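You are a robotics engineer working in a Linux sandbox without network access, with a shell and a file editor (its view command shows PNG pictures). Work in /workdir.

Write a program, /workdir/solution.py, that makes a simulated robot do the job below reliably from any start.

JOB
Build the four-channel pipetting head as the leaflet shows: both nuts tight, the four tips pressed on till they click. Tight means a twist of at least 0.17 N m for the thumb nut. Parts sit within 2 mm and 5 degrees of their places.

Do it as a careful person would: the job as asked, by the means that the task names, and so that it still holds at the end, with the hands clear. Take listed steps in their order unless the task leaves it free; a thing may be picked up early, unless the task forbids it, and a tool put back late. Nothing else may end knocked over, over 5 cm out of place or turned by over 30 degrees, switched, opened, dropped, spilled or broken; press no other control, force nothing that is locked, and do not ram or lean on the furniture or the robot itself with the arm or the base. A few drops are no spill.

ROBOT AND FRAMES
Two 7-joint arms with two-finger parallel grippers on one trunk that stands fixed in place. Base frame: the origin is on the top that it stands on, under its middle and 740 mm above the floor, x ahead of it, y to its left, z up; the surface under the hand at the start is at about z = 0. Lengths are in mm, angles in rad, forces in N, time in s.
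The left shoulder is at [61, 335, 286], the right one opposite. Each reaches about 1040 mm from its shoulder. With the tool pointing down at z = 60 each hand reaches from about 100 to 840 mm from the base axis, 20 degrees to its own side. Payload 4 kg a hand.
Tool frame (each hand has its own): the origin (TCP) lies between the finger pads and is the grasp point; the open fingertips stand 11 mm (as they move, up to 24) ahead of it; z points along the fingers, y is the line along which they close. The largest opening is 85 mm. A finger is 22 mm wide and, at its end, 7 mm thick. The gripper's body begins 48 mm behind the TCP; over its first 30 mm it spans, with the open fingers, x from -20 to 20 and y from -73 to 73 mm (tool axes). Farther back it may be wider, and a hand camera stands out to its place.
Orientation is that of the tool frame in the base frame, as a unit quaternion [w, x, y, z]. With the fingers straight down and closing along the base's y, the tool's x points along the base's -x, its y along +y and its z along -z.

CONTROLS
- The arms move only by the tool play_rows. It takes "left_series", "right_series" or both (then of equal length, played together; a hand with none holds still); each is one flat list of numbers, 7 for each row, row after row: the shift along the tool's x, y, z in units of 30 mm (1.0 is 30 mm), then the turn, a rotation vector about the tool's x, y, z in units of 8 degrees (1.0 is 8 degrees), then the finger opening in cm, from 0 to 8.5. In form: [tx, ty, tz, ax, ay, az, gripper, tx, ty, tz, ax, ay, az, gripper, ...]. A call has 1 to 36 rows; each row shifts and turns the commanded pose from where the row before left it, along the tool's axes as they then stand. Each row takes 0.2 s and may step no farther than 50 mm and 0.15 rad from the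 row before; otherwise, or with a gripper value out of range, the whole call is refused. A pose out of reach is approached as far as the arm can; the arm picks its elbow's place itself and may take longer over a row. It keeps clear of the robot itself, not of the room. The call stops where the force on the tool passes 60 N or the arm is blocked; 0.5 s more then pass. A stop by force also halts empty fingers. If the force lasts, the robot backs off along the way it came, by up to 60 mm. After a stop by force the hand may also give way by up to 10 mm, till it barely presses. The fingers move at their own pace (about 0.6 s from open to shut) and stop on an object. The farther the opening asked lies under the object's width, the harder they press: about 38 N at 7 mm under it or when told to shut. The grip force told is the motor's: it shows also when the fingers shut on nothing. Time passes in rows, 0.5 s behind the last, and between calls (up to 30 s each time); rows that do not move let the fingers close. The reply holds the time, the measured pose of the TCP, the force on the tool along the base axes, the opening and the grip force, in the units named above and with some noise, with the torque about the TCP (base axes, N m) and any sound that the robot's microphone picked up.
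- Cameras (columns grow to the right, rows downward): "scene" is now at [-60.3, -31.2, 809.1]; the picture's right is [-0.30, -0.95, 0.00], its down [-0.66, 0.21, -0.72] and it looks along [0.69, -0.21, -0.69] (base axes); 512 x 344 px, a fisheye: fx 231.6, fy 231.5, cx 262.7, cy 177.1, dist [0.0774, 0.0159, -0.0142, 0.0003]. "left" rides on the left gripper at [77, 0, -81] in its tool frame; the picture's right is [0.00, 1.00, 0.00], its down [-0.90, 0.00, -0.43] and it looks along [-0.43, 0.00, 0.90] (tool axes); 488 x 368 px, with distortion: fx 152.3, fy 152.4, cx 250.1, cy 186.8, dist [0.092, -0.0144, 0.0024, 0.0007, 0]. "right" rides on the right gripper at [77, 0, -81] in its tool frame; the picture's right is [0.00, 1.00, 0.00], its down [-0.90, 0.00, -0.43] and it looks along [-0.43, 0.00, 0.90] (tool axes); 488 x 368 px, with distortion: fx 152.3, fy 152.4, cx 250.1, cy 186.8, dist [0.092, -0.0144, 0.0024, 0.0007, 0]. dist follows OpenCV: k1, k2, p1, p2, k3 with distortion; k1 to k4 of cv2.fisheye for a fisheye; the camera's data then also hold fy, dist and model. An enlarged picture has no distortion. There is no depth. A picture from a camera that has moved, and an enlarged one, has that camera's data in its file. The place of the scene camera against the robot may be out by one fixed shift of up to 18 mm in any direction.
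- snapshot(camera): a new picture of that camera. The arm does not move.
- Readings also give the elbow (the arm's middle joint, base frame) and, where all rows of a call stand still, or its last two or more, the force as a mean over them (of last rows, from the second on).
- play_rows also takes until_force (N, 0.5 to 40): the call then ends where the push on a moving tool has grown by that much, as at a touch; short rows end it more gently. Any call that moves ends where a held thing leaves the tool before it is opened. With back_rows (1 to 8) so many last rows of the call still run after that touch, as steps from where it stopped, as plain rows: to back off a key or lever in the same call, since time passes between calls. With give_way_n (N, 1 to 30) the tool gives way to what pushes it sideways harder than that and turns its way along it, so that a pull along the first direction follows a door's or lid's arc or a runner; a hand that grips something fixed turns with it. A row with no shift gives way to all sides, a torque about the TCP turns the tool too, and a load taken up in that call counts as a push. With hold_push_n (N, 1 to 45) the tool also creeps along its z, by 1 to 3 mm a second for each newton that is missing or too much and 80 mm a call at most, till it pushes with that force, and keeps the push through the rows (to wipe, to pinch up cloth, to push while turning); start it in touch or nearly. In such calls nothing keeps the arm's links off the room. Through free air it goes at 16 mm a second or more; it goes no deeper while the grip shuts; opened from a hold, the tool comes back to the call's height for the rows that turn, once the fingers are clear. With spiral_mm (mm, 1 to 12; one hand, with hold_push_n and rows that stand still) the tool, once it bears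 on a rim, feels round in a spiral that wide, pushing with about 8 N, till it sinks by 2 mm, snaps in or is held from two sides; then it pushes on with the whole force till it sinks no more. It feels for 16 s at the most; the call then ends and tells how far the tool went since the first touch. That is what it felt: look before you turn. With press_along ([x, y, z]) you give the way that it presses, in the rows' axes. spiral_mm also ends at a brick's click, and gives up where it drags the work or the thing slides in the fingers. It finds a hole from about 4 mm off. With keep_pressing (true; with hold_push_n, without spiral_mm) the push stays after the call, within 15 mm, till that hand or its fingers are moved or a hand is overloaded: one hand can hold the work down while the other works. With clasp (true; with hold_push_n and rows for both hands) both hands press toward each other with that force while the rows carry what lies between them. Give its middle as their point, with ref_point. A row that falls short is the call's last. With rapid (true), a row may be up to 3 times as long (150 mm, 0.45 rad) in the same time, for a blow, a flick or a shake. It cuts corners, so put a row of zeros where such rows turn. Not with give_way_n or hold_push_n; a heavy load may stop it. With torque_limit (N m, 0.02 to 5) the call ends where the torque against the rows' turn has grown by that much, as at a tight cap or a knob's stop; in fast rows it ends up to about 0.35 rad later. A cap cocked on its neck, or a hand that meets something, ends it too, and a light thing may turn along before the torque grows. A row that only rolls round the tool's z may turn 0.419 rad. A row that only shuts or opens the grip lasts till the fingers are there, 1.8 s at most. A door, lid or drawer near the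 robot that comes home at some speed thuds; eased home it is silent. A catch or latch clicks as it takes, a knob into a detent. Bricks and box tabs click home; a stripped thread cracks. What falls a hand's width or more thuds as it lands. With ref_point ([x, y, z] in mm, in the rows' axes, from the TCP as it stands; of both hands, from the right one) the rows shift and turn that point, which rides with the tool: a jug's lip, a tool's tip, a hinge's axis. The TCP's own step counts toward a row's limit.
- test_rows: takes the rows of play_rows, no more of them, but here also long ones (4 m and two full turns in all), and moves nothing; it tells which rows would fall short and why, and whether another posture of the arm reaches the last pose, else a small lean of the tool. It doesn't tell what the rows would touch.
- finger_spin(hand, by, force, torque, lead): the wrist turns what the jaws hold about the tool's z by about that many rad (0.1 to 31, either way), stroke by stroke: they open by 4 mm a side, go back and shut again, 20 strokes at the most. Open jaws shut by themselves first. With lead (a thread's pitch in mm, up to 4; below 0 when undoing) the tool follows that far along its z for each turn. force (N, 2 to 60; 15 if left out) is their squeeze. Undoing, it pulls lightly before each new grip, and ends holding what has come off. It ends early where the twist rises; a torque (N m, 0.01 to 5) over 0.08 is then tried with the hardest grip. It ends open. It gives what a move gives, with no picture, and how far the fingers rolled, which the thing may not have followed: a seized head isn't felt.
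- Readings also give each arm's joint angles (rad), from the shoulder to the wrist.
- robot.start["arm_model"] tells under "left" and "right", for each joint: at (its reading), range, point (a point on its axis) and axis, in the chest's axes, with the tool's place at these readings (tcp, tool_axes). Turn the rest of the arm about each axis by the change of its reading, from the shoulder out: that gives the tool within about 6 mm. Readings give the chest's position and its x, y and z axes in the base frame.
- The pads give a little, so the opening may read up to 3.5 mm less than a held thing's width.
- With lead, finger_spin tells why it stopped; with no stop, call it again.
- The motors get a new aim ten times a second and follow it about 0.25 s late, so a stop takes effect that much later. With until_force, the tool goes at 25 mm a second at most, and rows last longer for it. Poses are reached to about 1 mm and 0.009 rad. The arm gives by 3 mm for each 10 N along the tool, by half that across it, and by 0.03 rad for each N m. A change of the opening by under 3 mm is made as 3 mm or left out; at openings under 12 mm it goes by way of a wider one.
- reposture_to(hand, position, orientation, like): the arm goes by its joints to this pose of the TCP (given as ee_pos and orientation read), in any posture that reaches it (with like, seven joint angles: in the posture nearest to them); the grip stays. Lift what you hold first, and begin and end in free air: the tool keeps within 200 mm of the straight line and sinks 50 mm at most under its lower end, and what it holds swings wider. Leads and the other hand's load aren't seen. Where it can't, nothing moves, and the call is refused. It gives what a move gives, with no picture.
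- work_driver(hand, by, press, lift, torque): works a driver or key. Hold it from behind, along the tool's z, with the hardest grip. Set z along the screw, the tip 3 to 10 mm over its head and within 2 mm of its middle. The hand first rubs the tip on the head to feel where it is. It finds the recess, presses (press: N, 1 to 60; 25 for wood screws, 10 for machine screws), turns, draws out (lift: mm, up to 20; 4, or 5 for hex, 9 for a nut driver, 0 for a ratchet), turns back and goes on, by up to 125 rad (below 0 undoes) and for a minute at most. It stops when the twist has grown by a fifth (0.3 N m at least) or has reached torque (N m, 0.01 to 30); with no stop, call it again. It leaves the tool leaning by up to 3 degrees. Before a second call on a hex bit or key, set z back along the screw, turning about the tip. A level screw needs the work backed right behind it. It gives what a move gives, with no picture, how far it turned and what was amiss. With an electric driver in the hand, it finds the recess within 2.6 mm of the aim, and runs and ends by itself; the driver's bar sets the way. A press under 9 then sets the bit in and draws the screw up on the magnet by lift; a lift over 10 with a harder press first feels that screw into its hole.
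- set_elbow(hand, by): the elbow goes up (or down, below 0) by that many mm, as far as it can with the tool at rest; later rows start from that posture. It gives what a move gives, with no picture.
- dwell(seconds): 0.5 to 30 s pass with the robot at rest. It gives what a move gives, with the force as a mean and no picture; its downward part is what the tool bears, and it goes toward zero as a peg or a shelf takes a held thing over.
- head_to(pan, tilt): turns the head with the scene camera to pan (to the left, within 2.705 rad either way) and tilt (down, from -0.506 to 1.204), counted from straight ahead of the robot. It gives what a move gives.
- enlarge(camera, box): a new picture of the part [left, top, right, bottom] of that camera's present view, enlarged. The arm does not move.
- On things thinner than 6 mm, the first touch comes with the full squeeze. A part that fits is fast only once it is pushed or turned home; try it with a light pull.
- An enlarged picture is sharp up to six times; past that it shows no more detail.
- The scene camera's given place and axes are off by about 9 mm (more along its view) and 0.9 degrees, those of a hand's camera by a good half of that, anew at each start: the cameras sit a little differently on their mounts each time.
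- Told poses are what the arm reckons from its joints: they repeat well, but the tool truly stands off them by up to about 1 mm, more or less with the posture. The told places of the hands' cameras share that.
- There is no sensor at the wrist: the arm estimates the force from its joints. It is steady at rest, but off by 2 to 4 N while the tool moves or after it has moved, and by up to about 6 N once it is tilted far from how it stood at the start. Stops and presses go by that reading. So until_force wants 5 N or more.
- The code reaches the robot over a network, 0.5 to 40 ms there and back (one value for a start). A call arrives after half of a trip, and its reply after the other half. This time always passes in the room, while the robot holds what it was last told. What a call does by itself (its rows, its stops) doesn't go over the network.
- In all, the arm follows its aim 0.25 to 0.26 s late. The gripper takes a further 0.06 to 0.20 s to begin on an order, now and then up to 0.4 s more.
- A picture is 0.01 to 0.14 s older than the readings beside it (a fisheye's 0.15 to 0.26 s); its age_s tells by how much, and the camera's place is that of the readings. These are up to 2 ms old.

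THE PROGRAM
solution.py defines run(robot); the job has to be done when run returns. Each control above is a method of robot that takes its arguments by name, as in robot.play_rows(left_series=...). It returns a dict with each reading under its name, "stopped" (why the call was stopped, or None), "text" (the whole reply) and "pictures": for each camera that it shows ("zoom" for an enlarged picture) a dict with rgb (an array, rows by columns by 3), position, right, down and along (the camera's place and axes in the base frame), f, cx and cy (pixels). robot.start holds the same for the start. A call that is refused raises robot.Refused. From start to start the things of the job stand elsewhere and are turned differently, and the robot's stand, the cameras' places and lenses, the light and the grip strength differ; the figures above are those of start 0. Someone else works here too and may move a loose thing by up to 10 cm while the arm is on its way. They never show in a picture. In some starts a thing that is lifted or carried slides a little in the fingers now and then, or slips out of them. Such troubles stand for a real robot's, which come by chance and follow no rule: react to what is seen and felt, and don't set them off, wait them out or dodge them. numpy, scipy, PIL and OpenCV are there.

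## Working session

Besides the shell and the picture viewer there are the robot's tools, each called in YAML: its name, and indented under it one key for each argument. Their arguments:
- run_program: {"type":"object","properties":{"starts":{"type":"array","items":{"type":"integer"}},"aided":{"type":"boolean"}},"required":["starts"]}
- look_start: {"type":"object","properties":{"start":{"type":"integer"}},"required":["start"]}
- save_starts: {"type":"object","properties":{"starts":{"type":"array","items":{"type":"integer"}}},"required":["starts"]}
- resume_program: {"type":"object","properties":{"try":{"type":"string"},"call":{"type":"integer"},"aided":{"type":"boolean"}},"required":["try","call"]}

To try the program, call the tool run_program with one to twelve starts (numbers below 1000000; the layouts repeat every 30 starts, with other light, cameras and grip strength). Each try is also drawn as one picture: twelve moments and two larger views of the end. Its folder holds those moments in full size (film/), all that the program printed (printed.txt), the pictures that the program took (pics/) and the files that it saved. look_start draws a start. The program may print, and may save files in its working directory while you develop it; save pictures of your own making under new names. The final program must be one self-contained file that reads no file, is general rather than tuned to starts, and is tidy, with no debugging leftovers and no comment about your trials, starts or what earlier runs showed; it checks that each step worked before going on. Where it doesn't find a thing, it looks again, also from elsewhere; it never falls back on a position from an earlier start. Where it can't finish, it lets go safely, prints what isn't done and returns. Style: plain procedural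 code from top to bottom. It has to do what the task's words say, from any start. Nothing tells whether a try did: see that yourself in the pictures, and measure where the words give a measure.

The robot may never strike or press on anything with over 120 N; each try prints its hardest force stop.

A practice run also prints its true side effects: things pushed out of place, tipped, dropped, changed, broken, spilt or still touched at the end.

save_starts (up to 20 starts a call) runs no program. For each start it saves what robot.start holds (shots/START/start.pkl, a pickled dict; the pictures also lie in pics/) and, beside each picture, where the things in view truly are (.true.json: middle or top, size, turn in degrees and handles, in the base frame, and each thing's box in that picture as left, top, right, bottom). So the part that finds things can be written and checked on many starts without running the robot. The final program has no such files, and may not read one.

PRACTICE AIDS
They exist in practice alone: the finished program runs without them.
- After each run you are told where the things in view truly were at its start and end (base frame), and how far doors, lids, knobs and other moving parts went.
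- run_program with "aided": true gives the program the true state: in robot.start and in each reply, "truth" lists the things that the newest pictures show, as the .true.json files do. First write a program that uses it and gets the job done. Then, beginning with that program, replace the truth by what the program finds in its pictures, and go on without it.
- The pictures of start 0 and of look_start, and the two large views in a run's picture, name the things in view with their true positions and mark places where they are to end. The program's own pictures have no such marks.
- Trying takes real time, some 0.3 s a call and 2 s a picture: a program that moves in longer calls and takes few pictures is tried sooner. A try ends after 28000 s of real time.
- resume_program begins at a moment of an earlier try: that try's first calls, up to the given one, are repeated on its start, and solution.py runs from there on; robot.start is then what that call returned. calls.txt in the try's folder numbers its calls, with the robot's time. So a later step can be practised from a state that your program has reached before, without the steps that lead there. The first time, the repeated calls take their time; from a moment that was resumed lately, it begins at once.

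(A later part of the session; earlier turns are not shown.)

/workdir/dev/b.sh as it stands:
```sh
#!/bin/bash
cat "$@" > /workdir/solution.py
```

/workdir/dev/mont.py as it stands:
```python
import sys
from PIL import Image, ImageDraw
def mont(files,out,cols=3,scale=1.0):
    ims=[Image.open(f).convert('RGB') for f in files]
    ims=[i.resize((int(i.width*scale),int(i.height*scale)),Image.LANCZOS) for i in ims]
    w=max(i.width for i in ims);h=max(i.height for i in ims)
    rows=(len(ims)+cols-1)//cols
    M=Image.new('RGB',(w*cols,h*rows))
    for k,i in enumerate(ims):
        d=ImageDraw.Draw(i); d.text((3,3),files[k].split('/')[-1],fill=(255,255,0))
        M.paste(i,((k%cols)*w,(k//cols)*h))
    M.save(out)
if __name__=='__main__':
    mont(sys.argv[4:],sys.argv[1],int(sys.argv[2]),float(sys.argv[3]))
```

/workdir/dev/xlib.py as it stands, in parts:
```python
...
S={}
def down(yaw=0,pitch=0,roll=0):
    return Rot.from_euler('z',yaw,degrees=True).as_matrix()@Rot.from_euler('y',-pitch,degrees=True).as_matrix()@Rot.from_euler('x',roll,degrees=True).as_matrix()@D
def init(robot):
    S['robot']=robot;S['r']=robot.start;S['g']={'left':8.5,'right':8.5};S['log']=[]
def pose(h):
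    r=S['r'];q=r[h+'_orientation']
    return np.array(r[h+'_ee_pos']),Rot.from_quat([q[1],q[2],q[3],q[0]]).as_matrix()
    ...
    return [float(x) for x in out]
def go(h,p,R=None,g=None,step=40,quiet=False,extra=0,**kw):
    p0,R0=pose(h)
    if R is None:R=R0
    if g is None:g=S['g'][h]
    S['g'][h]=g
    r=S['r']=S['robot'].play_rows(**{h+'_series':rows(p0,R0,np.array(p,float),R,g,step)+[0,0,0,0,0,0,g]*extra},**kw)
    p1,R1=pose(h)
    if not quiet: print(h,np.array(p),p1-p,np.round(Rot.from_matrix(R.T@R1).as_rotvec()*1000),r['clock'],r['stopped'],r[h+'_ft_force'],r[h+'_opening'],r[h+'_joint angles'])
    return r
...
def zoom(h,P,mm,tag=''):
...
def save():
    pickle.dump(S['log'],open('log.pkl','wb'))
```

```bash
cd /workdir
cat > dev/t3.py <<'E'
def run(robot):
    init(robot)
    def turn(h,p,y0,y1):
        p0,_=pose(h);n=int(abs(y1-y0)//100+1)
        for i in range(1,n+1): go(h,p0+(np.array(p)-p0)*i/n,down(y0+(y1-y0)*i/n),quiet=i<n)
    B=np.array([328,-58,20.])
    for h,sg in (('right',-1),('left',1)):
        o='left' if h=='right' else 'right'
        go(o,[380,-sg*380,300],D)
        y=0
        for yaw,off,z in ((0,40,170),(0,100,170),(0,-20,170),(45,60,170),(90,60,170),(90,0,170),(135,60,170),(180,60,170),(180,80,250),(225,60,170)):
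            R=down(sg*yaw)
            p=B-R[:,0]*off;p[2]=z
            turn(h,p,y,sg*yaw);y=sg*yaw
            zoom(h,B,250,'base')
            if yaw in(0,180) and z<200:
                zoom(h,B+[0,60,0],130,'base');zoom(h,B+[0,-60,0],130,'base')
        turn(h,[330,-60,200],y,0)
        for pp,pit in (([250,-58,170],30),([280,-58,170],45)):
            go(h,pp,down(0,pit));zoom(h,B+[0,0,40],300,'base')
            for s in(-1,1):
                zoom(h,B+[0,s*75,30],100,'base');zoom(h,B+[0,s*75,95],70,'base')
        go(h,[330,-60,250],D)
    save()
E
dev/b.sh dev/xlib.py dev/t3.py
```

```text
(no output)
```

run_program:
  starts: [0]
  aided: true

```text
start 0: the program ran to its end; ended at 66 s after 90 calls; force stops 0; side effects: none; picture: runs/006_start0/film.png
truly, at the start (base frame, mm): piston middle [291.0, 253.0, 46.0], turned 83.0 degrees; seal ring middle [282.0, 45.0, 8.0], turned -56.0 degrees; cylinder middle [255.0, -422.0, 32.0], turned -51.0 degrees; piston middle [286.0, 211.0, 46.0], turned 83.0 degrees; seal ring middle [447.0, -59.0, 5.0], turned 108.0 degrees; cylinder middle [418.0, -157.0, 32.0], turned -79.0 degrees; piston middle [281.0, 169.0, 46.0], turned 83.0 degrees; cylinder middle [228.0, -55.0, 32.0], turned -164.0 degrees; piston middle [276.0, 128.0, 46.0], turned 83.0 degrees; seal ring middle [484.0, 47.0, 5.0], turned -108.0 degrees; cylinder middle [456.0, -173.0, 32.0], turned -114.0 degrees; guide plate middle [469.0, 223.0, 18.0], turned -128.0 degrees; clamp plate middle [516.0, 186.0, 18.0], turned -128.0 degrees; pipette tip middle [341.0, -235.0, 54.0], turned 95.0 degrees; pipette tip middle [345.0, -277.0, 54.0], turned 95.0 degrees; pipette tip middle [349.0, -319.0, 54.0], turned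 95.0 degrees
truly, at the end (base frame, mm): piston middle [291.0, 253.0, 46.0], turned 83.0 degrees; seal ring middle [282.0, 45.0, 8.0], turned -56.0 degrees; cylinder middle [255.0, -422.0, 32.0], turned -51.0 degrees; piston middle [286.0, 211.0, 46.0], turned 83.0 degrees; seal ring middle [447.0, -59.0, 5.0], turned 108.0 degrees; cylinder middle [418.0, -157.0, 32.0], turned -79.0 degrees; piston middle [281.0, 169.0, 46.0], turned 83.0 degrees; cylinder middle [228.0, -55.0, 32.0], turned -164.0 degrees; piston middle [276.0, 128.0, 46.0], turned 83.0 degrees; seal ring middle [484.0, 47.0, 5.0], turned -108.0 degrees; cylinder middle [456.0, -173.0, 32.0], turned -114.0 degrees; guide plate middle [469.0, 223.0, 18.0], turned -128.0 degrees; clamp plate middle [516.0, 186.0, 18.0], turned -128.0 degrees; pipette tip middle [341.0, -235.0, 54.0], turned 95.0 degrees; pipette tip middle [345.0, -277.0, 54.0], turned 95.0 degrees; pipette tip middle [349.0, -319.0, 54.0], turned 95.0 degrees
.532, -1.108, 1.855, 0.538, 1.093, 1.808]
right [250 -58 170] [-0.3 -0.6 -0.1] [ 2.  4. -7.] 29.5 None [1.7, 1.3, -2.4] 85.2 [0.824, 0.314, -0.742, 2.286, 1.007, 0.911, 0.845]
right [280 -58 170] [-0.2  0.6  0.9] [-2. -0.  1.] 30.8 None [0.8, 0.7, -2.5] 85.2 [1.07, 0.452, -0.639, 2.36, 1.285, 1.124, 0.429]
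right [330 -60 250] [ 0.2 -0.6 -0.1] [-2. -2.  4.] 33.3 None [0.6, 1.7, -0.9] 85.2 [-0.066, 0.518, -1.26, 1.758, 0.522, 1.253, 1.813]
right [ 380 -380  300] [ 0.3 -1.2  1. ] [-2. -4.  2.] 35.6 None [1.3, 0.7, -0.6] 85.2 [-1.257, 0.614, -1.745, 1.796, 0.606, 1.484, 2.555]
left [368. -58. 170.] [-1.6 -0.1 -0.7] [-6. -2.  6.] 38.6 None [2.1, 1.5, -0.6] 85.2 [0.419, 0.728, -0.846, 1.522, 0.579, 1.161, 1.768]
left [428. -58. 170.] [-0.1  0.5  1.1] [ 6.  0. -4.] 39.6 None [0.0, 1.6, -0.4] 85.2 [0.372, 0.798, -0.831, 1.375, 0.593, 1.22, 1.888]
left [308. -58. 170.] [ 0.   0.5 -0.5] [ 2. -6.  4.] 40.9 None [1.4, 0.6, -1.3] 85.2 [0.468, 0.658, -0.86, 1.655, 0.555, 1.087, 1.653]
left [370.43 -15.57 170.  ] [ 0.27  0.17 -0.3 ] [-3.  3. -3.] 42.9 None [0.5, 0.9, 0.5] 85.2 [0.415, 0.604, -0.658, 1.635, 0.408, 1.049, 1.157]
left [328.   2. 170.] [-0.3  0.   0. ] [-1.  1. -0.] 44.9 None [0.0, 0.8, -0.7] 85.2 [0.548, 0.473, -0.473, 1.784, 0.257, 0.946, 0.443]
left [328. -58. 170.] [-0.4 -0.9  0. ] [-4. -1.  3.] 45.9 None [-0.6, 1.1, -1.0] 85.2 [0.67, 0.571, -0.457, 1.614, 0.281, 1.026, 0.361]
left [285.57 -15.57 170.  ] [0.33 0.87 0.5 ] [ 6.  4. -1.] 47.9 None [0.1, 1.9, 0.6] 85.2 [0.792, 0.419, -0.272, 1.826, 0.147, 0.915, -0.349]
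left [268. -58. 170.] [ 0.  -0.4 -0.9] [ 2. -0.  2.] 50.0 None [0.1, 0.8, -0.2] 85.2 [1.018, 0.463, -0.084, 1.737, 0.047, 0.946, -1.119]
left [248. -58. 250.] [-0.2  0.4  0.6] [ 2. -0.  2.] 51.3 None [0.3, 1.3, -0.6] 85.2 [1.047, 0.347, -0.098, 1.625, 0.038, 1.173, -1.152]
left [ 285.57 -100.43  170.  ] [ 0.43 -0.97 -0.4 ] [-2. -5. -7.] 53.2 None [0.2, 0.9, 1.0] 85.2 [1.141, 0.546, 0.089, 1.581, -0.059, 1.012, -1.826]
left [330. -60. 200.] [ 0.2 -0.1 -0.4] [-2. -2.  4.] 61.4 None [1.2, 0.7, -0.4] 85.2 [0.424, 0.665, -0.911, 1.552, 0.553, 1.201, 1.707]
left [250 -58 170] [-0.9 -0.1  0.7] [-7.  6. -4.] 63.0 None [-0.3, 1.4, 0.4] 85.2 [1.002, 0.532, -0.668, 1.934, 0.993, 1.091, 0.899]
left [280 -58 170] [ 0.6  0.  -0.4] [-2.  1.  1.] 64.2 None [0.3, 0.0, -0.1] 85.2 [1.182, 0.604, -0.539, 2.002, 1.232, 1.204, 0.634]
left [330 -60 250] [-0.8 -0.2  1.2] [10. -8.  6.] 66.3 None [0.1, -0.2, 0.2] 85.2 [0.433, 0.581, -0.89, 1.471, 0.464, 1.293, 1.784]
```

```bash
cd /workdir; cat > dev/ortho.py <<'E'
import numpy as np,cv2,pickle
def ortho(z,c,u,v,w,h,res):
    """picture resampled on plane through c spanned by u,v; w,h mm; res px/mm"""
    a=(np.arange(int(w*res))+.5)/res-w/2;b=(np.arange(int(h*res))+.5)/res-h/2
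    P=np.array(c)+a[None,:,None]*np.array(u)+b[:,None,None]*np.array(v)-z['position']
    d=P@z['along']
    return cv2.remap(z['rgb'],(P@z['right']/d*z['f']+z['cx']).astype('f4'),(P@z['down']/d*z['f']+z['cy']).astype('f4'),cv2.INTER_CUBIC)
def grid(im,w,h,res,step=10):
    im=im.copy()
    for x in range(-int(w/2//step)*step,int(w/2)+1,step):
        X=int((x+w/2)*res);cv2.line(im,(X,0),(X,8),(255,255,0),1)
        if x%(2*step)==0:cv2.putText(im,str(x),(X-8,20),0,.35,(255,255,0))
    for y in range(-int(h/2//step)*step,int(h/2)+1,step):
        Y=int((y+h/2)*res);cv2.line(im,(0,Y),(8,Y),(255,255,0),1)
        if y%(2*step)==0:cv2.putText(im,str(y),(10,Y+4),0,.35,(255,255,0))
    return im
def bright(im,g=0.6): return (255*(im/255.)**g).astype('u1')
E
cat > /tmp/a.py <<'E'
import sys;sys.path.insert(0,'dev')
from ortho import *
L=pickle.load(open('runs/006_start0/log.pkl','rb'))
print(len(L))
ims=[grid(bright(ortho(L[1],[328,-58,8],[0,1,0],[1,0,0],260,110,5)),260,110,5),grid(bright(ortho(L[1],[328,-58,30],[0,1,0],[1,0,0],260,70,5)),260,70,5),grid(bright(ortho(L[9],[328,-58,30],[0,1,0],[1,0,0],260,70,5)),260,70,5)]
cv2.imwrite('/tmp/m.png',np.vstack(ims)[...,::-1])
E
python3 /tmp/a.py; ls runs/006_start0/pics/*zoom.png | head -24 | xargs python3 dev/mont.py /tmp/m2.png 6 0.65
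```

```text
56
```

View /tmp/m.png

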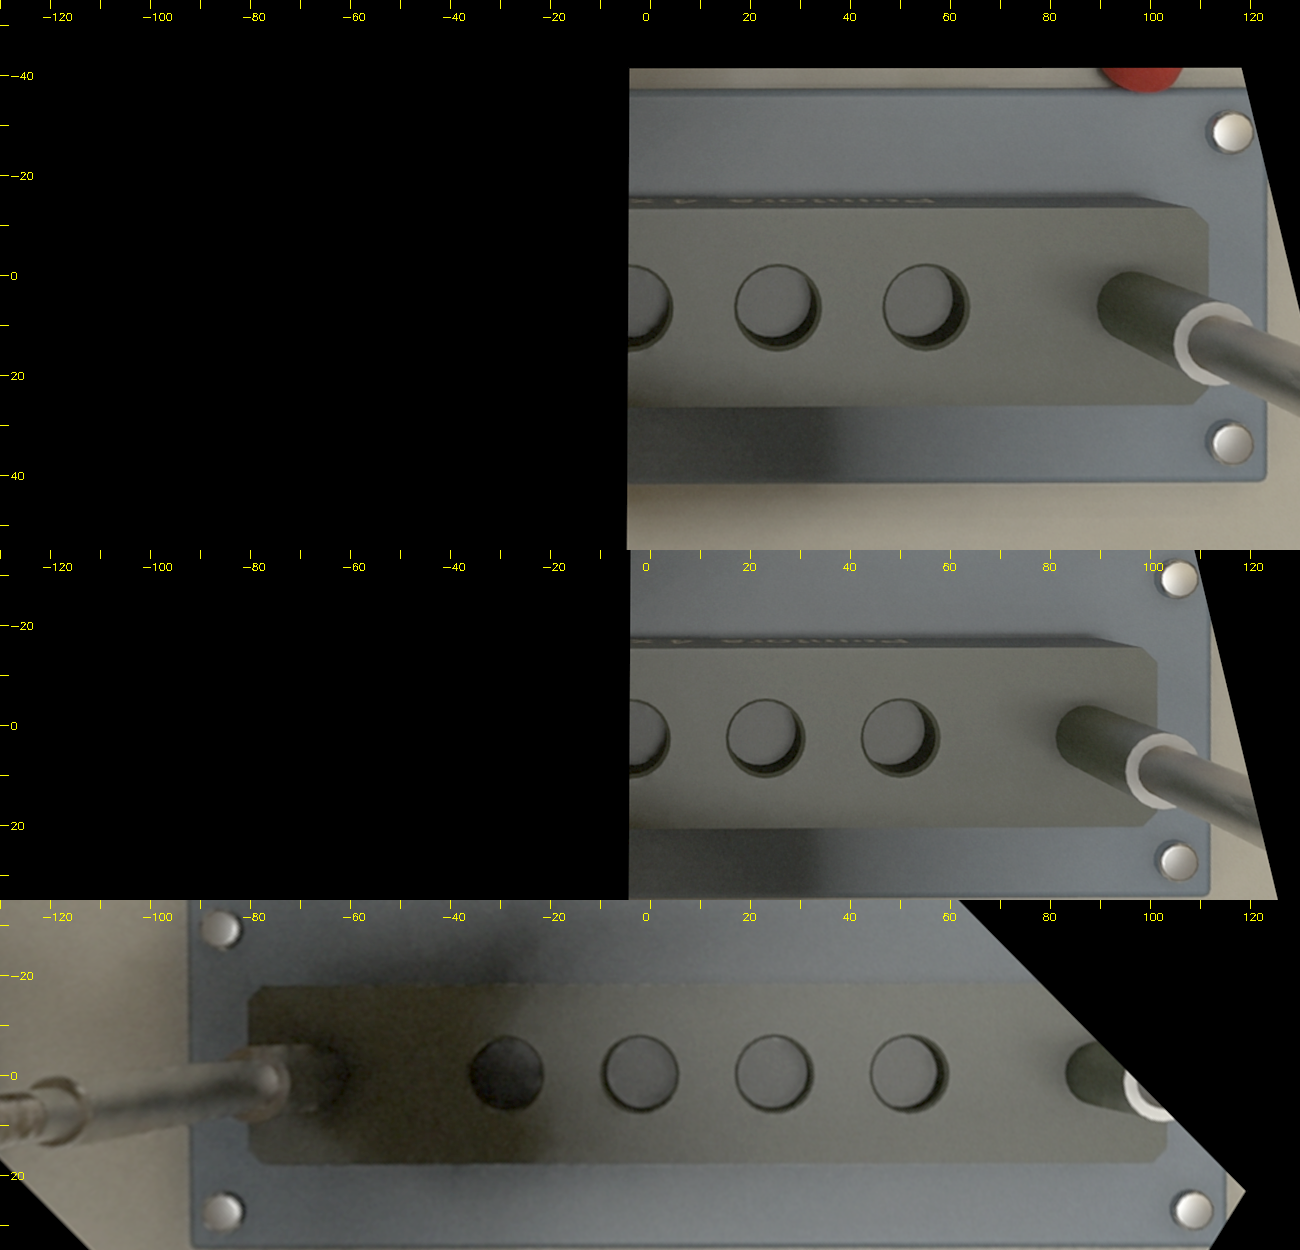

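View /tmp/m2.png

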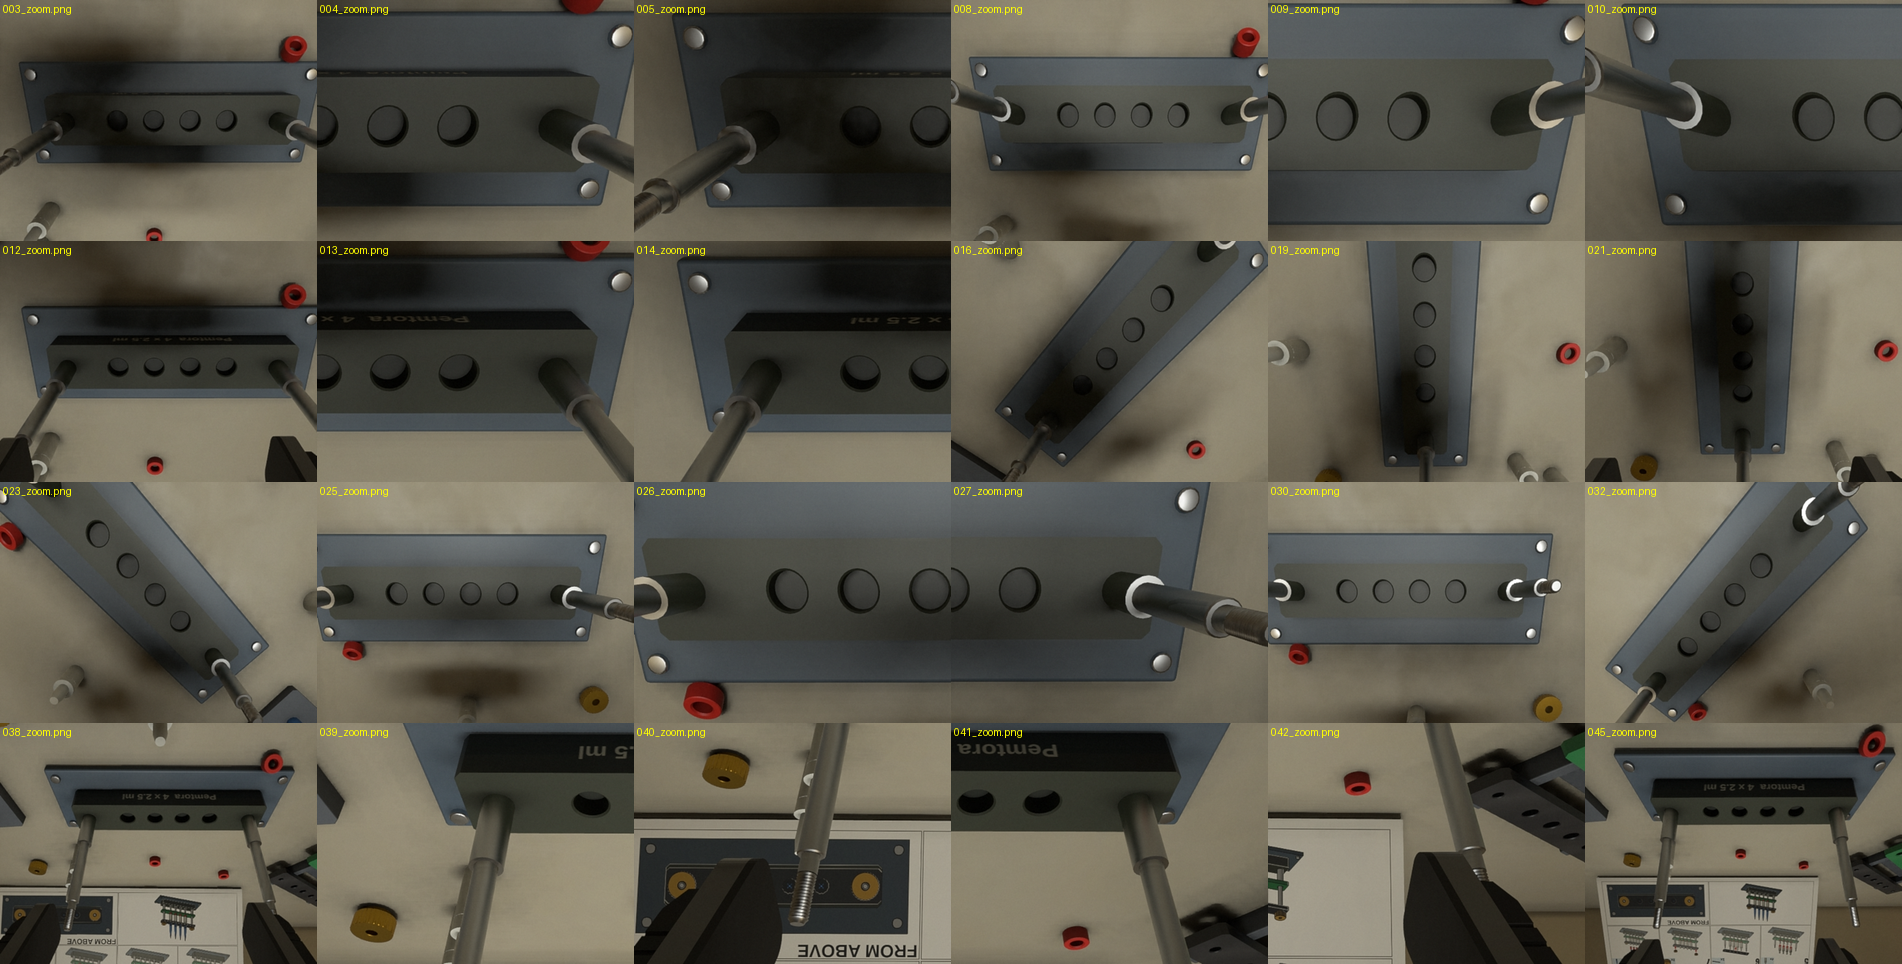

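```bash
cd /workdir; cat > dev/meas.py <<'E'
import numpy as np,cv2,pickle,sys
from scipy.spatial.transform import Rotation as Rot
from scipy.optimize import least_squares
np.set_printoptions(precision=2,suppress=True,linewidth=200)
def prep(z):
    if 'L' not in z: z['L']=cv2.GaussianBlur(np.log(z['rgb'].astype('f4')+12),(0,0),0.8)
    return z
def cam(z,cal):
    A=np.array([z['right'],z['down'],z['along']]).T
    return z['position']+A@cal[:3],A@Rot.from_rotvec(cal[3:6]/1000).as_matrix()
def proj(z,cal,P):
    c,A=cam(z,cal);v=(P-c)@A
    k=1+(cal[6]/1000 if len(cal)>6 else 0)
    return v[:,:2]/v[:,2:]*z['f']*k+[z['cx'],z['cy']]
def find(z,uv,n,R):
    s=np.arange(-R-1,R+1.01,0.5);t=n[:,::-1]*[1,-1]
    pr=0
    for o in(-1.5,0,1.5):
        g=(uv[:,None]+s[None,:,None]*n[:,None]+o*t[:,None]).astype('f4')
        pr=pr+cv2.remap(prep(z)['L'],g[...,0],g[...,1],cv2.INTER_CUBIC,borderMode=cv2.BORDER_REPLICATE)/3
    E=np.linalg.norm(pr[:,2:]-pr[:,:-2],axis=2);s=s[1:-1]
    pk=(E[:,1:-1]>=E[:,2:])&(E[:,1:-1]>E[:,:-2])
    sc=np.where(pk,np.sqrt(E[:,1:-1])*np.exp(-.5*(s[1:-1]/R*1.3)**2),0)
    k=sc.argmax(1)+1;i=np.arange(len(k))
    a,b,c=E[i,k-1],E[i,k],E[i,k+1]
    d=s[k]+.5*.5*(a-c)/np.minimum(a-2*b+c,-1e-9)
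    h,w=z['rgb'].shape[:2]
    ok=(sc.max(1)>0)&(b>0.025)&(uv[:,0]>4)&(uv[:,0]<w-5)&(uv[:,1]>4)&(uv[:,1]<h-5)
    return d,ok*np.minimum(b/.08,1)
def solve(model,x,pics,ranges,free=None,prior=None):
    """model(x,z,x0)->(P,T,cal); topology from x0"""
    x=np.array(x,float);free=np.arange(len(x)) if free is None else np.array(free)
    for R in ranges:
        Js=[];ds=[];ws=[]
        for z in pics:
            P,T,cal=model(x,z,x)
            if len(P)==0: continue
            uv=proj(z,cal,P);t=proj(z,cal,P+.01*T)-uv;t/=np.linalg.norm(t,axis=1)[:,None]+1e-12;n=t[:,::-1]*[1,-1]
            d,w=find(z,uv,n,R);J=[]
            for k in free:
                y=x.copy();y[k]+=1e-3;P2,_,c2=model(y,z,x);J.append(((proj(z,c2,P2)-uv)*n).sum(1)/1e-3)
            Js.append(np.array(J).T);ds.append(d);ws.append(w);z['res']=(d,w)
        J=np.vstack(Js);d=np.concatenate(ds);w=np.concatenate(ws);dx=np.zeros(len(free))
        for it in range(8):
            ww=w/(1+((d-J@dx)/max(.5,R/4))**2)
            dx=np.linalg.solve(J.T@(J*ww[:,None])+1e-3*np.eye(len(free)),J.T@(ww*d))
        x[free]+=dx
    return x,np.median(np.abs(d-J@dx)[w>0])
def circ(c,r,n=36):
    a=np.arange(n)*2*np.pi/n;e=np.c_[np.cos(a),np.sin(a),0*a]
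    return np.array(c)+r*e,np.c_[-e[:,1],e[:,0],0*a]
def line(a,b,n):
    a=np.array(a,float);b=np.array(b,float);t=(np.arange(n)+.5)/n
    return a+t[:,None]*(b-a),np.tile((b-a)/np.linalg.norm(b-a),(n,1))
def cat(L): return np.vstack([l[0] for l in L]),np.vstack([l[1] for l in L])
def draw(z,cal,P,s=2,g=.6):
    im=cv2.resize((255*(z['rgb']/255.)**g).astype('u1'),None,fx=s,fy=s,interpolation=cv2.INTER_CUBIC)
    for u,v in (proj(z,cal,P)+.5)*s-.5:
        if abs(u)<5000 and abs(v)<5000: cv2.circle(im,(int(round(u)),int(round(v))),1,(255,0,255),-1)
    return im
def sheet(ims,cols,f='/tmp/m.png'):
    h=max(i.shape[0] for i in ims);w=max(i.shape[1] for i in ims)
    M=np.zeros((h*((len(ims)+cols-1)//cols),w*cols,3),'u1')
    for k,i in enumerate(ims): M[k//cols*h:k//cols*h+i.shape[0],k%cols*w:k%cols*w+i.shape[1]]=i
    cv2.imwrite(f,M[...,::-1])
E
cat > /tmp/a.py <<'E'
import sys;sys.path.insert(0,'dev')
from meas import *
L=pickle.load(open('runs/006_start0/log.pkl','rb'))
names='x y z yaw pitch hr zb bl bw pl pw zp'.split()
def model(x,z,x0):
    pitch,hr,zb,bl,bw,pl,pw,zp=x[4:12]
    E=[circ([(k-1.5)*pitch,0,zb],hr) for k in range(4)]
    for s in(-1,1):
        E+=[line([-bl+5,s*bw,zb],[bl-5,s*bw,zb],30),line([s*bl,-bw+4,zb],[s*bl,bw-4,zb],8),line([-pl+4,s*pw,zp],[pl-4,s*pw,zp],30),line([s*pl,-pw+4,zp],[s*pl,pw-4,zp],14)]
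    P,T=cat(E);R=Rot.from_euler('z',x[3],degrees=True).as_matrix()
    return P@R.T+x[:3],T@R.T,x[12:19]
for h in('right','left'):
    pics=[z for z in L if z['hand']==h]
    x=np.r_[330,-46.5,0,90,27,7.8,30,92,18,114,40,8,np.zeros(7)]
    top=pics[:18]
    x,e=solve(model,x,top,[16,12,12,8,8,6],free=[0,1,3,12,13,14,15,16,17])
    x,e=solve(model,x,top,[8,6,4,3,3],free=[0,1]+list(range(3,18)))
    print(h,x[:12],x[12:],e)
    x,e=solve(model,x,pics,[8,6,4,3,3,2,2],free=[0,1]+list(range(3,18)))
    print(h,x[:12],x[12:],e)
    x2,e=solve(model,x,pics,[3,3,2,2],free=[0,1]+list(range(3,19)))
    print(h,x2[:12],x2[12:],e)
    for z in pics:
        y,e=solve(model,x,[z],[4,3,2,2],free=[0,1,3]);print(y[:4]-x[:4],round(e,2),end=';')
    print()
    np.save(f'/tmp/cal_{h}.npy',x)
    if h=='right':sheet([draw(z,x[12:],model(x,z,x)[0],1.3) for z in pics[0:27:3]],3)
E
python3 /tmp/a.py
```

```text
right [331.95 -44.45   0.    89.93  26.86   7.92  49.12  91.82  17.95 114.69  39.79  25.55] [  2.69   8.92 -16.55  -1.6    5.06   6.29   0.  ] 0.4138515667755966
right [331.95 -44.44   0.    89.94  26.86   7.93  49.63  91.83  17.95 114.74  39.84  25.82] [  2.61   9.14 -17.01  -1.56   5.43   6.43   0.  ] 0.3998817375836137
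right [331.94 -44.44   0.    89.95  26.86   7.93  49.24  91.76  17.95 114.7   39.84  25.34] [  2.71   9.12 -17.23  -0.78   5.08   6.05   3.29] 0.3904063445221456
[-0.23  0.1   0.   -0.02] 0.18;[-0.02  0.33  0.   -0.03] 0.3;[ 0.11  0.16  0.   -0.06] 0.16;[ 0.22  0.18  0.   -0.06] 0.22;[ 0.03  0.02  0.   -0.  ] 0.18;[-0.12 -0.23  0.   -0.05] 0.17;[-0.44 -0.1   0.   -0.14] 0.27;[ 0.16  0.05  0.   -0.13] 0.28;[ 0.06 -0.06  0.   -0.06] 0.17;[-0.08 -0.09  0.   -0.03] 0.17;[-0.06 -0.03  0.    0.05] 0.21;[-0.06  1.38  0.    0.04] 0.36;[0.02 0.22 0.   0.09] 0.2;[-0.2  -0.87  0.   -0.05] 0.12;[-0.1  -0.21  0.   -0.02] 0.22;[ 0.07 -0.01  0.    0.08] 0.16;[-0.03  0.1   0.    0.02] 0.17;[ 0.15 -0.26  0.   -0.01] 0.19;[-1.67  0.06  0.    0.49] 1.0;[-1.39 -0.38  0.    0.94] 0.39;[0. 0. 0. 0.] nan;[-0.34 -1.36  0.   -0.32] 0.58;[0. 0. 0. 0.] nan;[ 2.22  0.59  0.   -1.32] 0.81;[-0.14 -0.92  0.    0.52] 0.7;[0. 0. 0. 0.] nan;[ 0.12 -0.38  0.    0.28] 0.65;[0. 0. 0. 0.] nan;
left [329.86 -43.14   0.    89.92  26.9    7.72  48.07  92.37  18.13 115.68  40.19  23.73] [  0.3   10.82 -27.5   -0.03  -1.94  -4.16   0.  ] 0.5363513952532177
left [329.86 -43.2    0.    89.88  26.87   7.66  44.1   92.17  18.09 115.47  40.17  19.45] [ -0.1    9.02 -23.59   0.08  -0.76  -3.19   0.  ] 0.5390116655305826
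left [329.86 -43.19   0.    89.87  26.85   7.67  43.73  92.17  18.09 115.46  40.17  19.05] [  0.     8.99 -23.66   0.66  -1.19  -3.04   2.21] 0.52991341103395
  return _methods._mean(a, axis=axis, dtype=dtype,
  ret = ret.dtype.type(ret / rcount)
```

View /tmp/m.png

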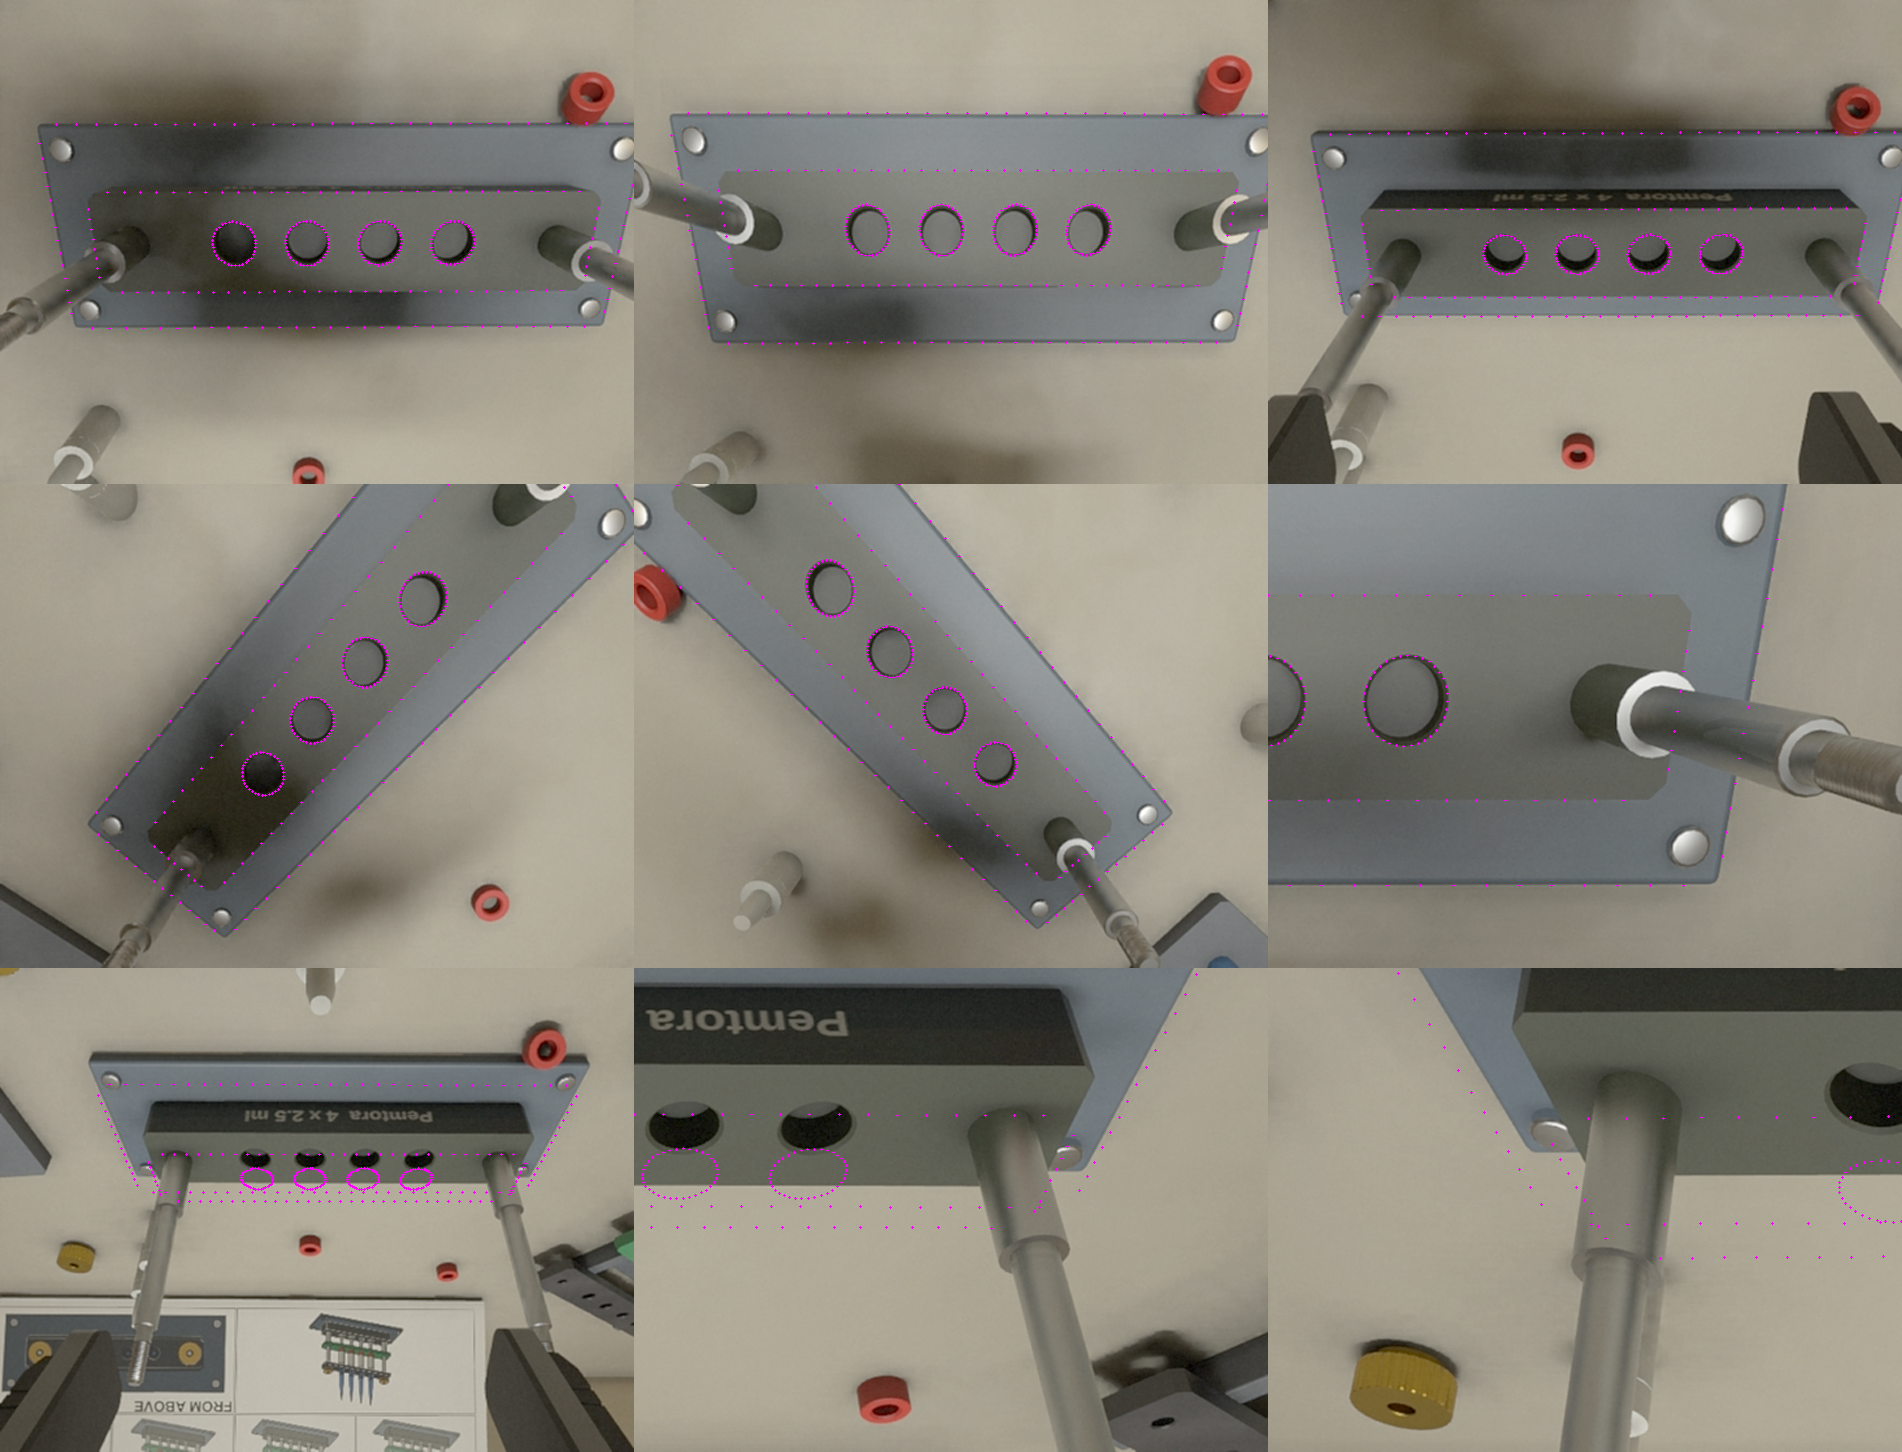

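```bash
cd /workdir; sed -i 's/x,e=solve(model,x,top,\[16,12,12,8,8,6\],free=\[0,1,3,12,13,14,15,16,17\])/x,e=solve(model,x,top,[16,12,12,8,8,6],free=[0,1,3,12,13,14,15,16,17])/; s/x,e=solve(model,x,top,\[8,6,4,3,3\],free=\[0,1\]+list(range(3,18)))/x,e=solve(model,x,top,[8,6,4,3,3],free=[0,1]+list(range(3,11))+list(range(12,18)))/; s/27,7.8,30,92/27,7.8,32,92/' /tmp/a.py; python3 /tmp/a.py 2>&1 | grep -v -i warn
```

```text
  return _methods._mean(a, axis=axis, dtype=dtype,
  ret = ret.dtype.type(ret / rcount)
right [331.91 -44.42   0.    90.01  26.84   7.92  31.5   91.81  17.95 114.63  39.76   8.  ] [ 2.45  1.05 -0.67 -2.66  6.52  5.39  0.  ] 0.43535483521225266
right [331.89 -44.32   0.    90.07  26.89   7.86  28.75  92.35  18.04 114.87  39.86   5.91] [ 2.44  0.04  0.62 -4.02  6.65  4.97  0.  ] 0.4548949236471346
right [331.89 -44.33   0.    90.05  26.9    7.89  28.71  92.19  18.01 114.86  39.85   5.59] [ 2.42 -0.05  0.67 -3.71  6.58  5.37  1.46] 0.44458495138426934
[-0.11  0.08  0.   -0.06] 0.26;[ 0.13  0.43  0.   -0.05] 0.55;[ 0.29  0.09  0.   -0.14] 0.47;[ 0.13  0.05  0.   -0.08] 0.22;[-0.12 -0.07  0.   -0.08] 0.4;[-0.32 -0.4   0.    0.02] 0.48;[ 0.03 -0.27  0.   -0.16] 0.31;[ 0.69  0.04  0.   -0.11] 0.46;[ 0.57 -0.23  0.   -0.1 ] 0.47;[-0.2  -0.09  0.   -0.04] 0.16;[ 0.14 -0.07  0.    0.03] 0.17;[ 0.05  1.09  0.   -0.  ] 0.28;[0.02 0.15 0.   0.06] 0.16;[-0.24 -0.81  0.   -0.08] 0.14;[-0.11 -0.07  0.   -0.03] 0.36;[0.03 0.02 0.   0.06] 0.28;[-0.03  0.13  0.   -0.  ] 0.15;[ 0.13 -0.41  0.   -0.03] 0.19;[-0.45  0.29  0.   -0.1 ] 0.5;[-0.23  0.37  0.   -0.07] 0.29;[0. 0. 0. 0.] nan;[0.06 0.32 0.   0.07] 0.34;[0. 0. 0. 0.] nan;[-0.22 -0.08  0.   -0.08] 0.35;[ 0.17  0.02  0.   -0.13] 0.19;[0. 0. 0. 0.] nan;[0.34 0.5  0.   0.08] 0.37;[0. 0. 0. 0.] nan;
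left [329.87 -43.16   0.    89.88  26.89   7.71  32.33  92.32  18.12 115.64  40.16   8.  ] [  0.24   4.06 -13.15   0.22  -1.93  -3.4    0.  ] 0.5549649596884082
left [329.86 -43.12   0.    89.9   26.89   7.66  31.26  92.39  18.1  115.54  40.08   7.34] [  0.12   3.51 -12.2   -0.25  -1.41  -3.72   0.  ] 0.5600297227108507
left [329.86 -43.14   0.    89.89  26.88   7.66  31.25  92.32  18.1  115.49  40.09   7.21] [  0.12   3.61 -12.61   0.33  -1.47  -3.44   2.38] 0.5572580144008312
[-0.37 -0.67  0.   -0.1 ] 0.32;[-0.06 -0.09  0.    0.02] 0.5;[-0.34 -0.4   0.    0.06] 0.79;[-0.04 -0.37  0.   -0.06] 0.38;[ 0.09  0.3   0.   -0.02] 0.59;[0.31 0.05 0.   0.11] 0.4;[ 0.67 -0.16  0.   -0.24] 0.48;[ 0.57 -0.08  0.   -0.39] 0.69;[0.13 0.12 0.   0.12] 0.48;[-0.07  0.18  0.    0.03] 0.34;[-0.13  0.04  0.   -0.09] 0.29;[-0.23 -0.88  0.   -0.04] 0.24;[ 0.12  0.91  0.   -0.03] 0.37;[0.13 0.24 0.   0.07] 0.31;[0.03 0.22 0.   0.11] 0.6;[ 0.03  0.14  0.   -0.09] 0.32;[-0.02  0.03  0.   -0.03] 0.39;[0.37 0.24 0.   0.09] 0.32;[-1.9  -0.14  0.   -0.19] 0.68;[-1.93 -0.06  0.    0.04] 0.42;[0. 0. 0. 0.] nan;[ 0.06  0.6   0.   -0.23] 0.62;[0. 0. 0. 0.] nan;[-0.35  0.28  0.   -0.16] 0.81;[-0.25 -0.12  0.    0.15] 0.32;[0. 0. 0. 0.] nan;[ 0.2   0.74  0.   -0.05] 0.72;[0. 0. 0. 0.] nan;
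```

```bash
cd /workdir; python3 - <<'E'
import re
s=open('dev/meas.py').read()
s=s.replace("def find(z,uv,n,R):","def find(z,uv,n,R,pol):")
s=s.replace("    E=np.linalg.norm(pr[:,2:]-pr[:,:-2],axis=2);s=s[1:-1]","    G=pr[:,2:]-pr[:,:-2];E=np.linalg.norm(G,axis=2);s=s[1:-1]\n    E=np.where(pol[:,None]*G.sum(2)<0,0,E)")
s=s.replace("P,T,cal=model(x,z,x)\n","P,T,cal=model(x,z,x);pol=(np.linalg.norm(T,axis=1)>1.5)*1.\n")
s=s.replace("d,w=find(z,uv,n,R)","d,w=find(z,uv,n,R,-pol)")
open('dev/meas.py','w').write(s)
E
cat > /tmp/a.py <<'E'
import sys;sys.path.insert(0,'dev')
from meas import *
import warnings;warnings.simplefilter('ignore')
L=pickle.load(open('runs/006_start0/log.pkl','rb'))
def dk(e): return e[0],e[1]*2
def model(x,z,x0):
    pitch,hr,zb,bl,bw,pl,pw,zp=x[4:12]
    R0=Rot.from_euler('z',x0[3],degrees=True).as_matrix();eye=(cam(z,x0[12:])[0]-x0[:3])@R0
    E=[dk(circ([(k-1.5)*pitch,0,zb],hr)) for k in range(4)]
    for s in(-1,1):
        za=zp-6*(s*eye[1]>40);zz=zp-6*(s*eye[0]>115)
        E+=[line([-bl+5,s*bw,zb],[bl-5,s*bw,zb],30),line([s*bl,-bw+4,zb],[s*bl,bw-4,zb],8),dk(line([s*(pl-4),s*pw,za],[-s*(pl-4),s*pw,za],30)),dk(line([s*pl,s*(-pw+4),zz],[s*pl,s*(pw-4),zz],14))]
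    P,T=cat(E);R=Rot.from_euler('z',x[3],degrees=True).as_matrix()
    return P@R.T+x[:3],T@R.T,x[12:19]
for h in('right','left'):
    pics=[z for z in L if z['hand']==h]
    x=np.r_[331,-44,0,90,27,8,30,92,18,115,40,6,np.zeros(7)]
    top=pics[:18]
    x,e=solve(model,x,top,[24,16,12,12,8,8,6],free=[0,1,3,12,13,14,15,16,17])
    print(h,x[:12],x[12:],e)
    x,e=solve(model,x,top,[8,6,4,3,3],free=[0,1]+list(range(3,11))+list(range(12,18)))
    print(h,x[:12],x[12:],e)
    x,e=solve(model,x,pics,[12,12,8,8,8,6,4,3,3,2,2],free=[0,1]+list(range(3,18)))
    print(h,x[:12],x[12:],e)
    x2,e=solve(model,x,pics,[3,3,2,2],free=[0,1]+list(range(3,19)))
    print(h,x2[:12],x2[12:],e)
    for z in pics:
        y,e=solve(model,x,[z],[4,3,2,2],free=[0,1,3]);print(y[[0,1,3]]-x[[0,1,3]],round(e,2),end=';')
    print()
    np.save(f'dev/cal_{h}.npy',x)
    if h=='left':sheet([draw(z,x[12:],model(x,z,x)[0],1.3) for z in pics[0:27:3]],3)
E
python3 /tmp/a.py
```

```text
right [331.91 -44.4    0.    90.01  27.     8.    30.    92.    18.   115.    40.     6.  ] [ 2.53  0.64  0.28 -2.35  6.02  5.36  0.  ] 0.4882874277884989
right [331.9  -44.42   0.    90.03  26.84   7.92  29.57  91.82  17.95 114.7   39.79   6.  ] [ 2.42  0.19  1.05 -2.79  6.64  5.26  0.  ] 0.4439823002721827
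right [331.89 -44.32   0.    90.05  26.9    7.89  28.72  92.26  18.02 114.92  39.85   5.76] [ 2.52 -0.07  0.79 -4.12  6.16  5.16  0.  ] 0.4622464986152963
right [331.89 -44.36   0.    90.03  26.88   7.91  28.64  91.98  17.98 114.94  39.87   5.06] [ 2.47 -0.15  1.   -3.24  6.17  5.66  2.2 ] 0.46284640358099893
[-0.13  0.07 -0.05] 0.24;[ 0.11  0.37 -0.06] 0.48;[ 0.25  0.08 -0.13] 0.4;[ 0.14  0.05 -0.09] 0.19;[-0.12 -0.1  -0.09] 0.32;[-0.3  -0.39  0.  ] 0.41;[-0.03 -0.3  -0.13] 0.28;[ 0.59 -0.03 -0.1 ] 0.37;[ 0.52 -0.26 -0.14] 0.38;[-0.22 -0.11 -0.04] 0.17;[ 0.13 -0.06  0.02] 0.19;[ 0.01  1.12 -0.  ] 0.31;[0.02 0.18 0.05] 0.16;[-0.23 -0.77 -0.07] 0.12;[-0.1  -0.07 -0.03] 0.35;[0.03 0.07 0.08] 0.25;[-0.04  0.18 -0.  ] 0.15;[ 0.14 -0.39 -0.03] 0.19;[-0.67  0.24 -0.15] 0.62;[-0.27  0.34 -0.08] 0.27;[0. 0. 0.] nan;[-0.01  0.23  0.05] 0.28;[0. 0. 0.] nan;[-0.23 -0.11 -0.16] 0.89;[ 0.18  0.02 -0.14] 0.22;[0. 0. 0.] nan;[0.34 0.46 0.06] 0.36;[0. 0. 0.] nan;
left [329.86 -43.19   0.    89.89  27.     8.    30.    92.    18.   115.    40.     6.  ] [  0.51   2.62 -10.57  -0.39  -2.33  -4.38   0.  ] 0.759531071126958
left [329.87 -43.13   0.    89.88  26.9    7.81  29.85  92.44  18.15 115.61  40.15   6.  ] [  0.29   2.93 -11.25  -0.41  -1.97  -3.58   0.  ] 0.5920532431141664
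left [329.84 -43.1    0.    89.87  26.88   7.79  31.26  92.53  18.14 116.09  40.23   6.62] [  0.44   3.39 -12.62  -1.17  -2.53  -3.96   0.  ] 0.5599300216764049
left [329.84 -43.11   0.    89.87  26.88   7.79  31.26  92.52  18.15 116.09  40.24   6.59] [  0.46   3.42 -12.76  -1.04  -2.58  -3.94   0.58] 0.5614565216662663
[-0.27 -0.63 -0.06] 0.26;[-0.02 -0.64 -0.01] 0.45;[ 0.13 -0.53 -0.15] 0.47;[-0.04 -0.27 -0.03] 0.29;[0.23 0.15 0.03] 0.61;[ 0.51 -0.06 -0.06] 0.53;[ 1.11 -0.12 -0.05] 0.52;[1.14 0.05 0.  ] 0.59;[0.33 0.07 0.14] 0.64;[-0.1   0.21  0.05] 0.26;[-0.17  0.14 -0.07] 0.28;[-0.24 -0.71 -0.04] 0.23;[ 0.13  0.84 -0.01] 0.3;[0.17 0.2  0.09] 0.21;[-0.08  0.39  0.03] 0.39;[-0.08 -0.12  0.02] 0.35;[-0.04 -0.05 -0.02] 0.31;[0.45 0.12 0.09] 0.26;[-1.69 -0.14 -0.17] 0.72;[-1.79 -0.09  0.09] 0.37;[0. 0. 0.] nan;[ 0.27  0.55 -0.14] 0.53;[0. 0. 0.] nan;[-0.14  0.2  -0.01] 0.65;[-0.08 -0.07 -0.01] 0.26;[0. 0. 0.] nan;[ 0.16  0.7  -0.07] 0.6;[0. 0. 0.] nan;
```

```bash
cd /workdir; sed -i 's/quiet=False,extra=0/quiet=False,extra=3/' dev/xlib.py; cat >> dev/t3.py <<'E'
    # gripper, trunk, leaflet
    S['log']=[]
    go('left',[380,330,300],D)
    go('right',[380,-150,150],down(-90))
    for y in (30,60,90): go('left',[380,330-2*y,300-y],down(y))
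    Rz=Rot.from_euler('z',-90,degrees=True).as_matrix()
    # left camera looks horizontally along -y at right gripper
    go('left',[400,60,200],down(-90+180+0))
    pickle.dump(S['r'],open('r.pkl','wb'))
E
sed -i '/# gripper, trunk/,$d' dev/t3.py; dev/b.sh dev/xlib.py dev/t3.py; sed -i 's/if not quiet: print/if quiet==2: print/' solution.py
```

```text
(no output)
```

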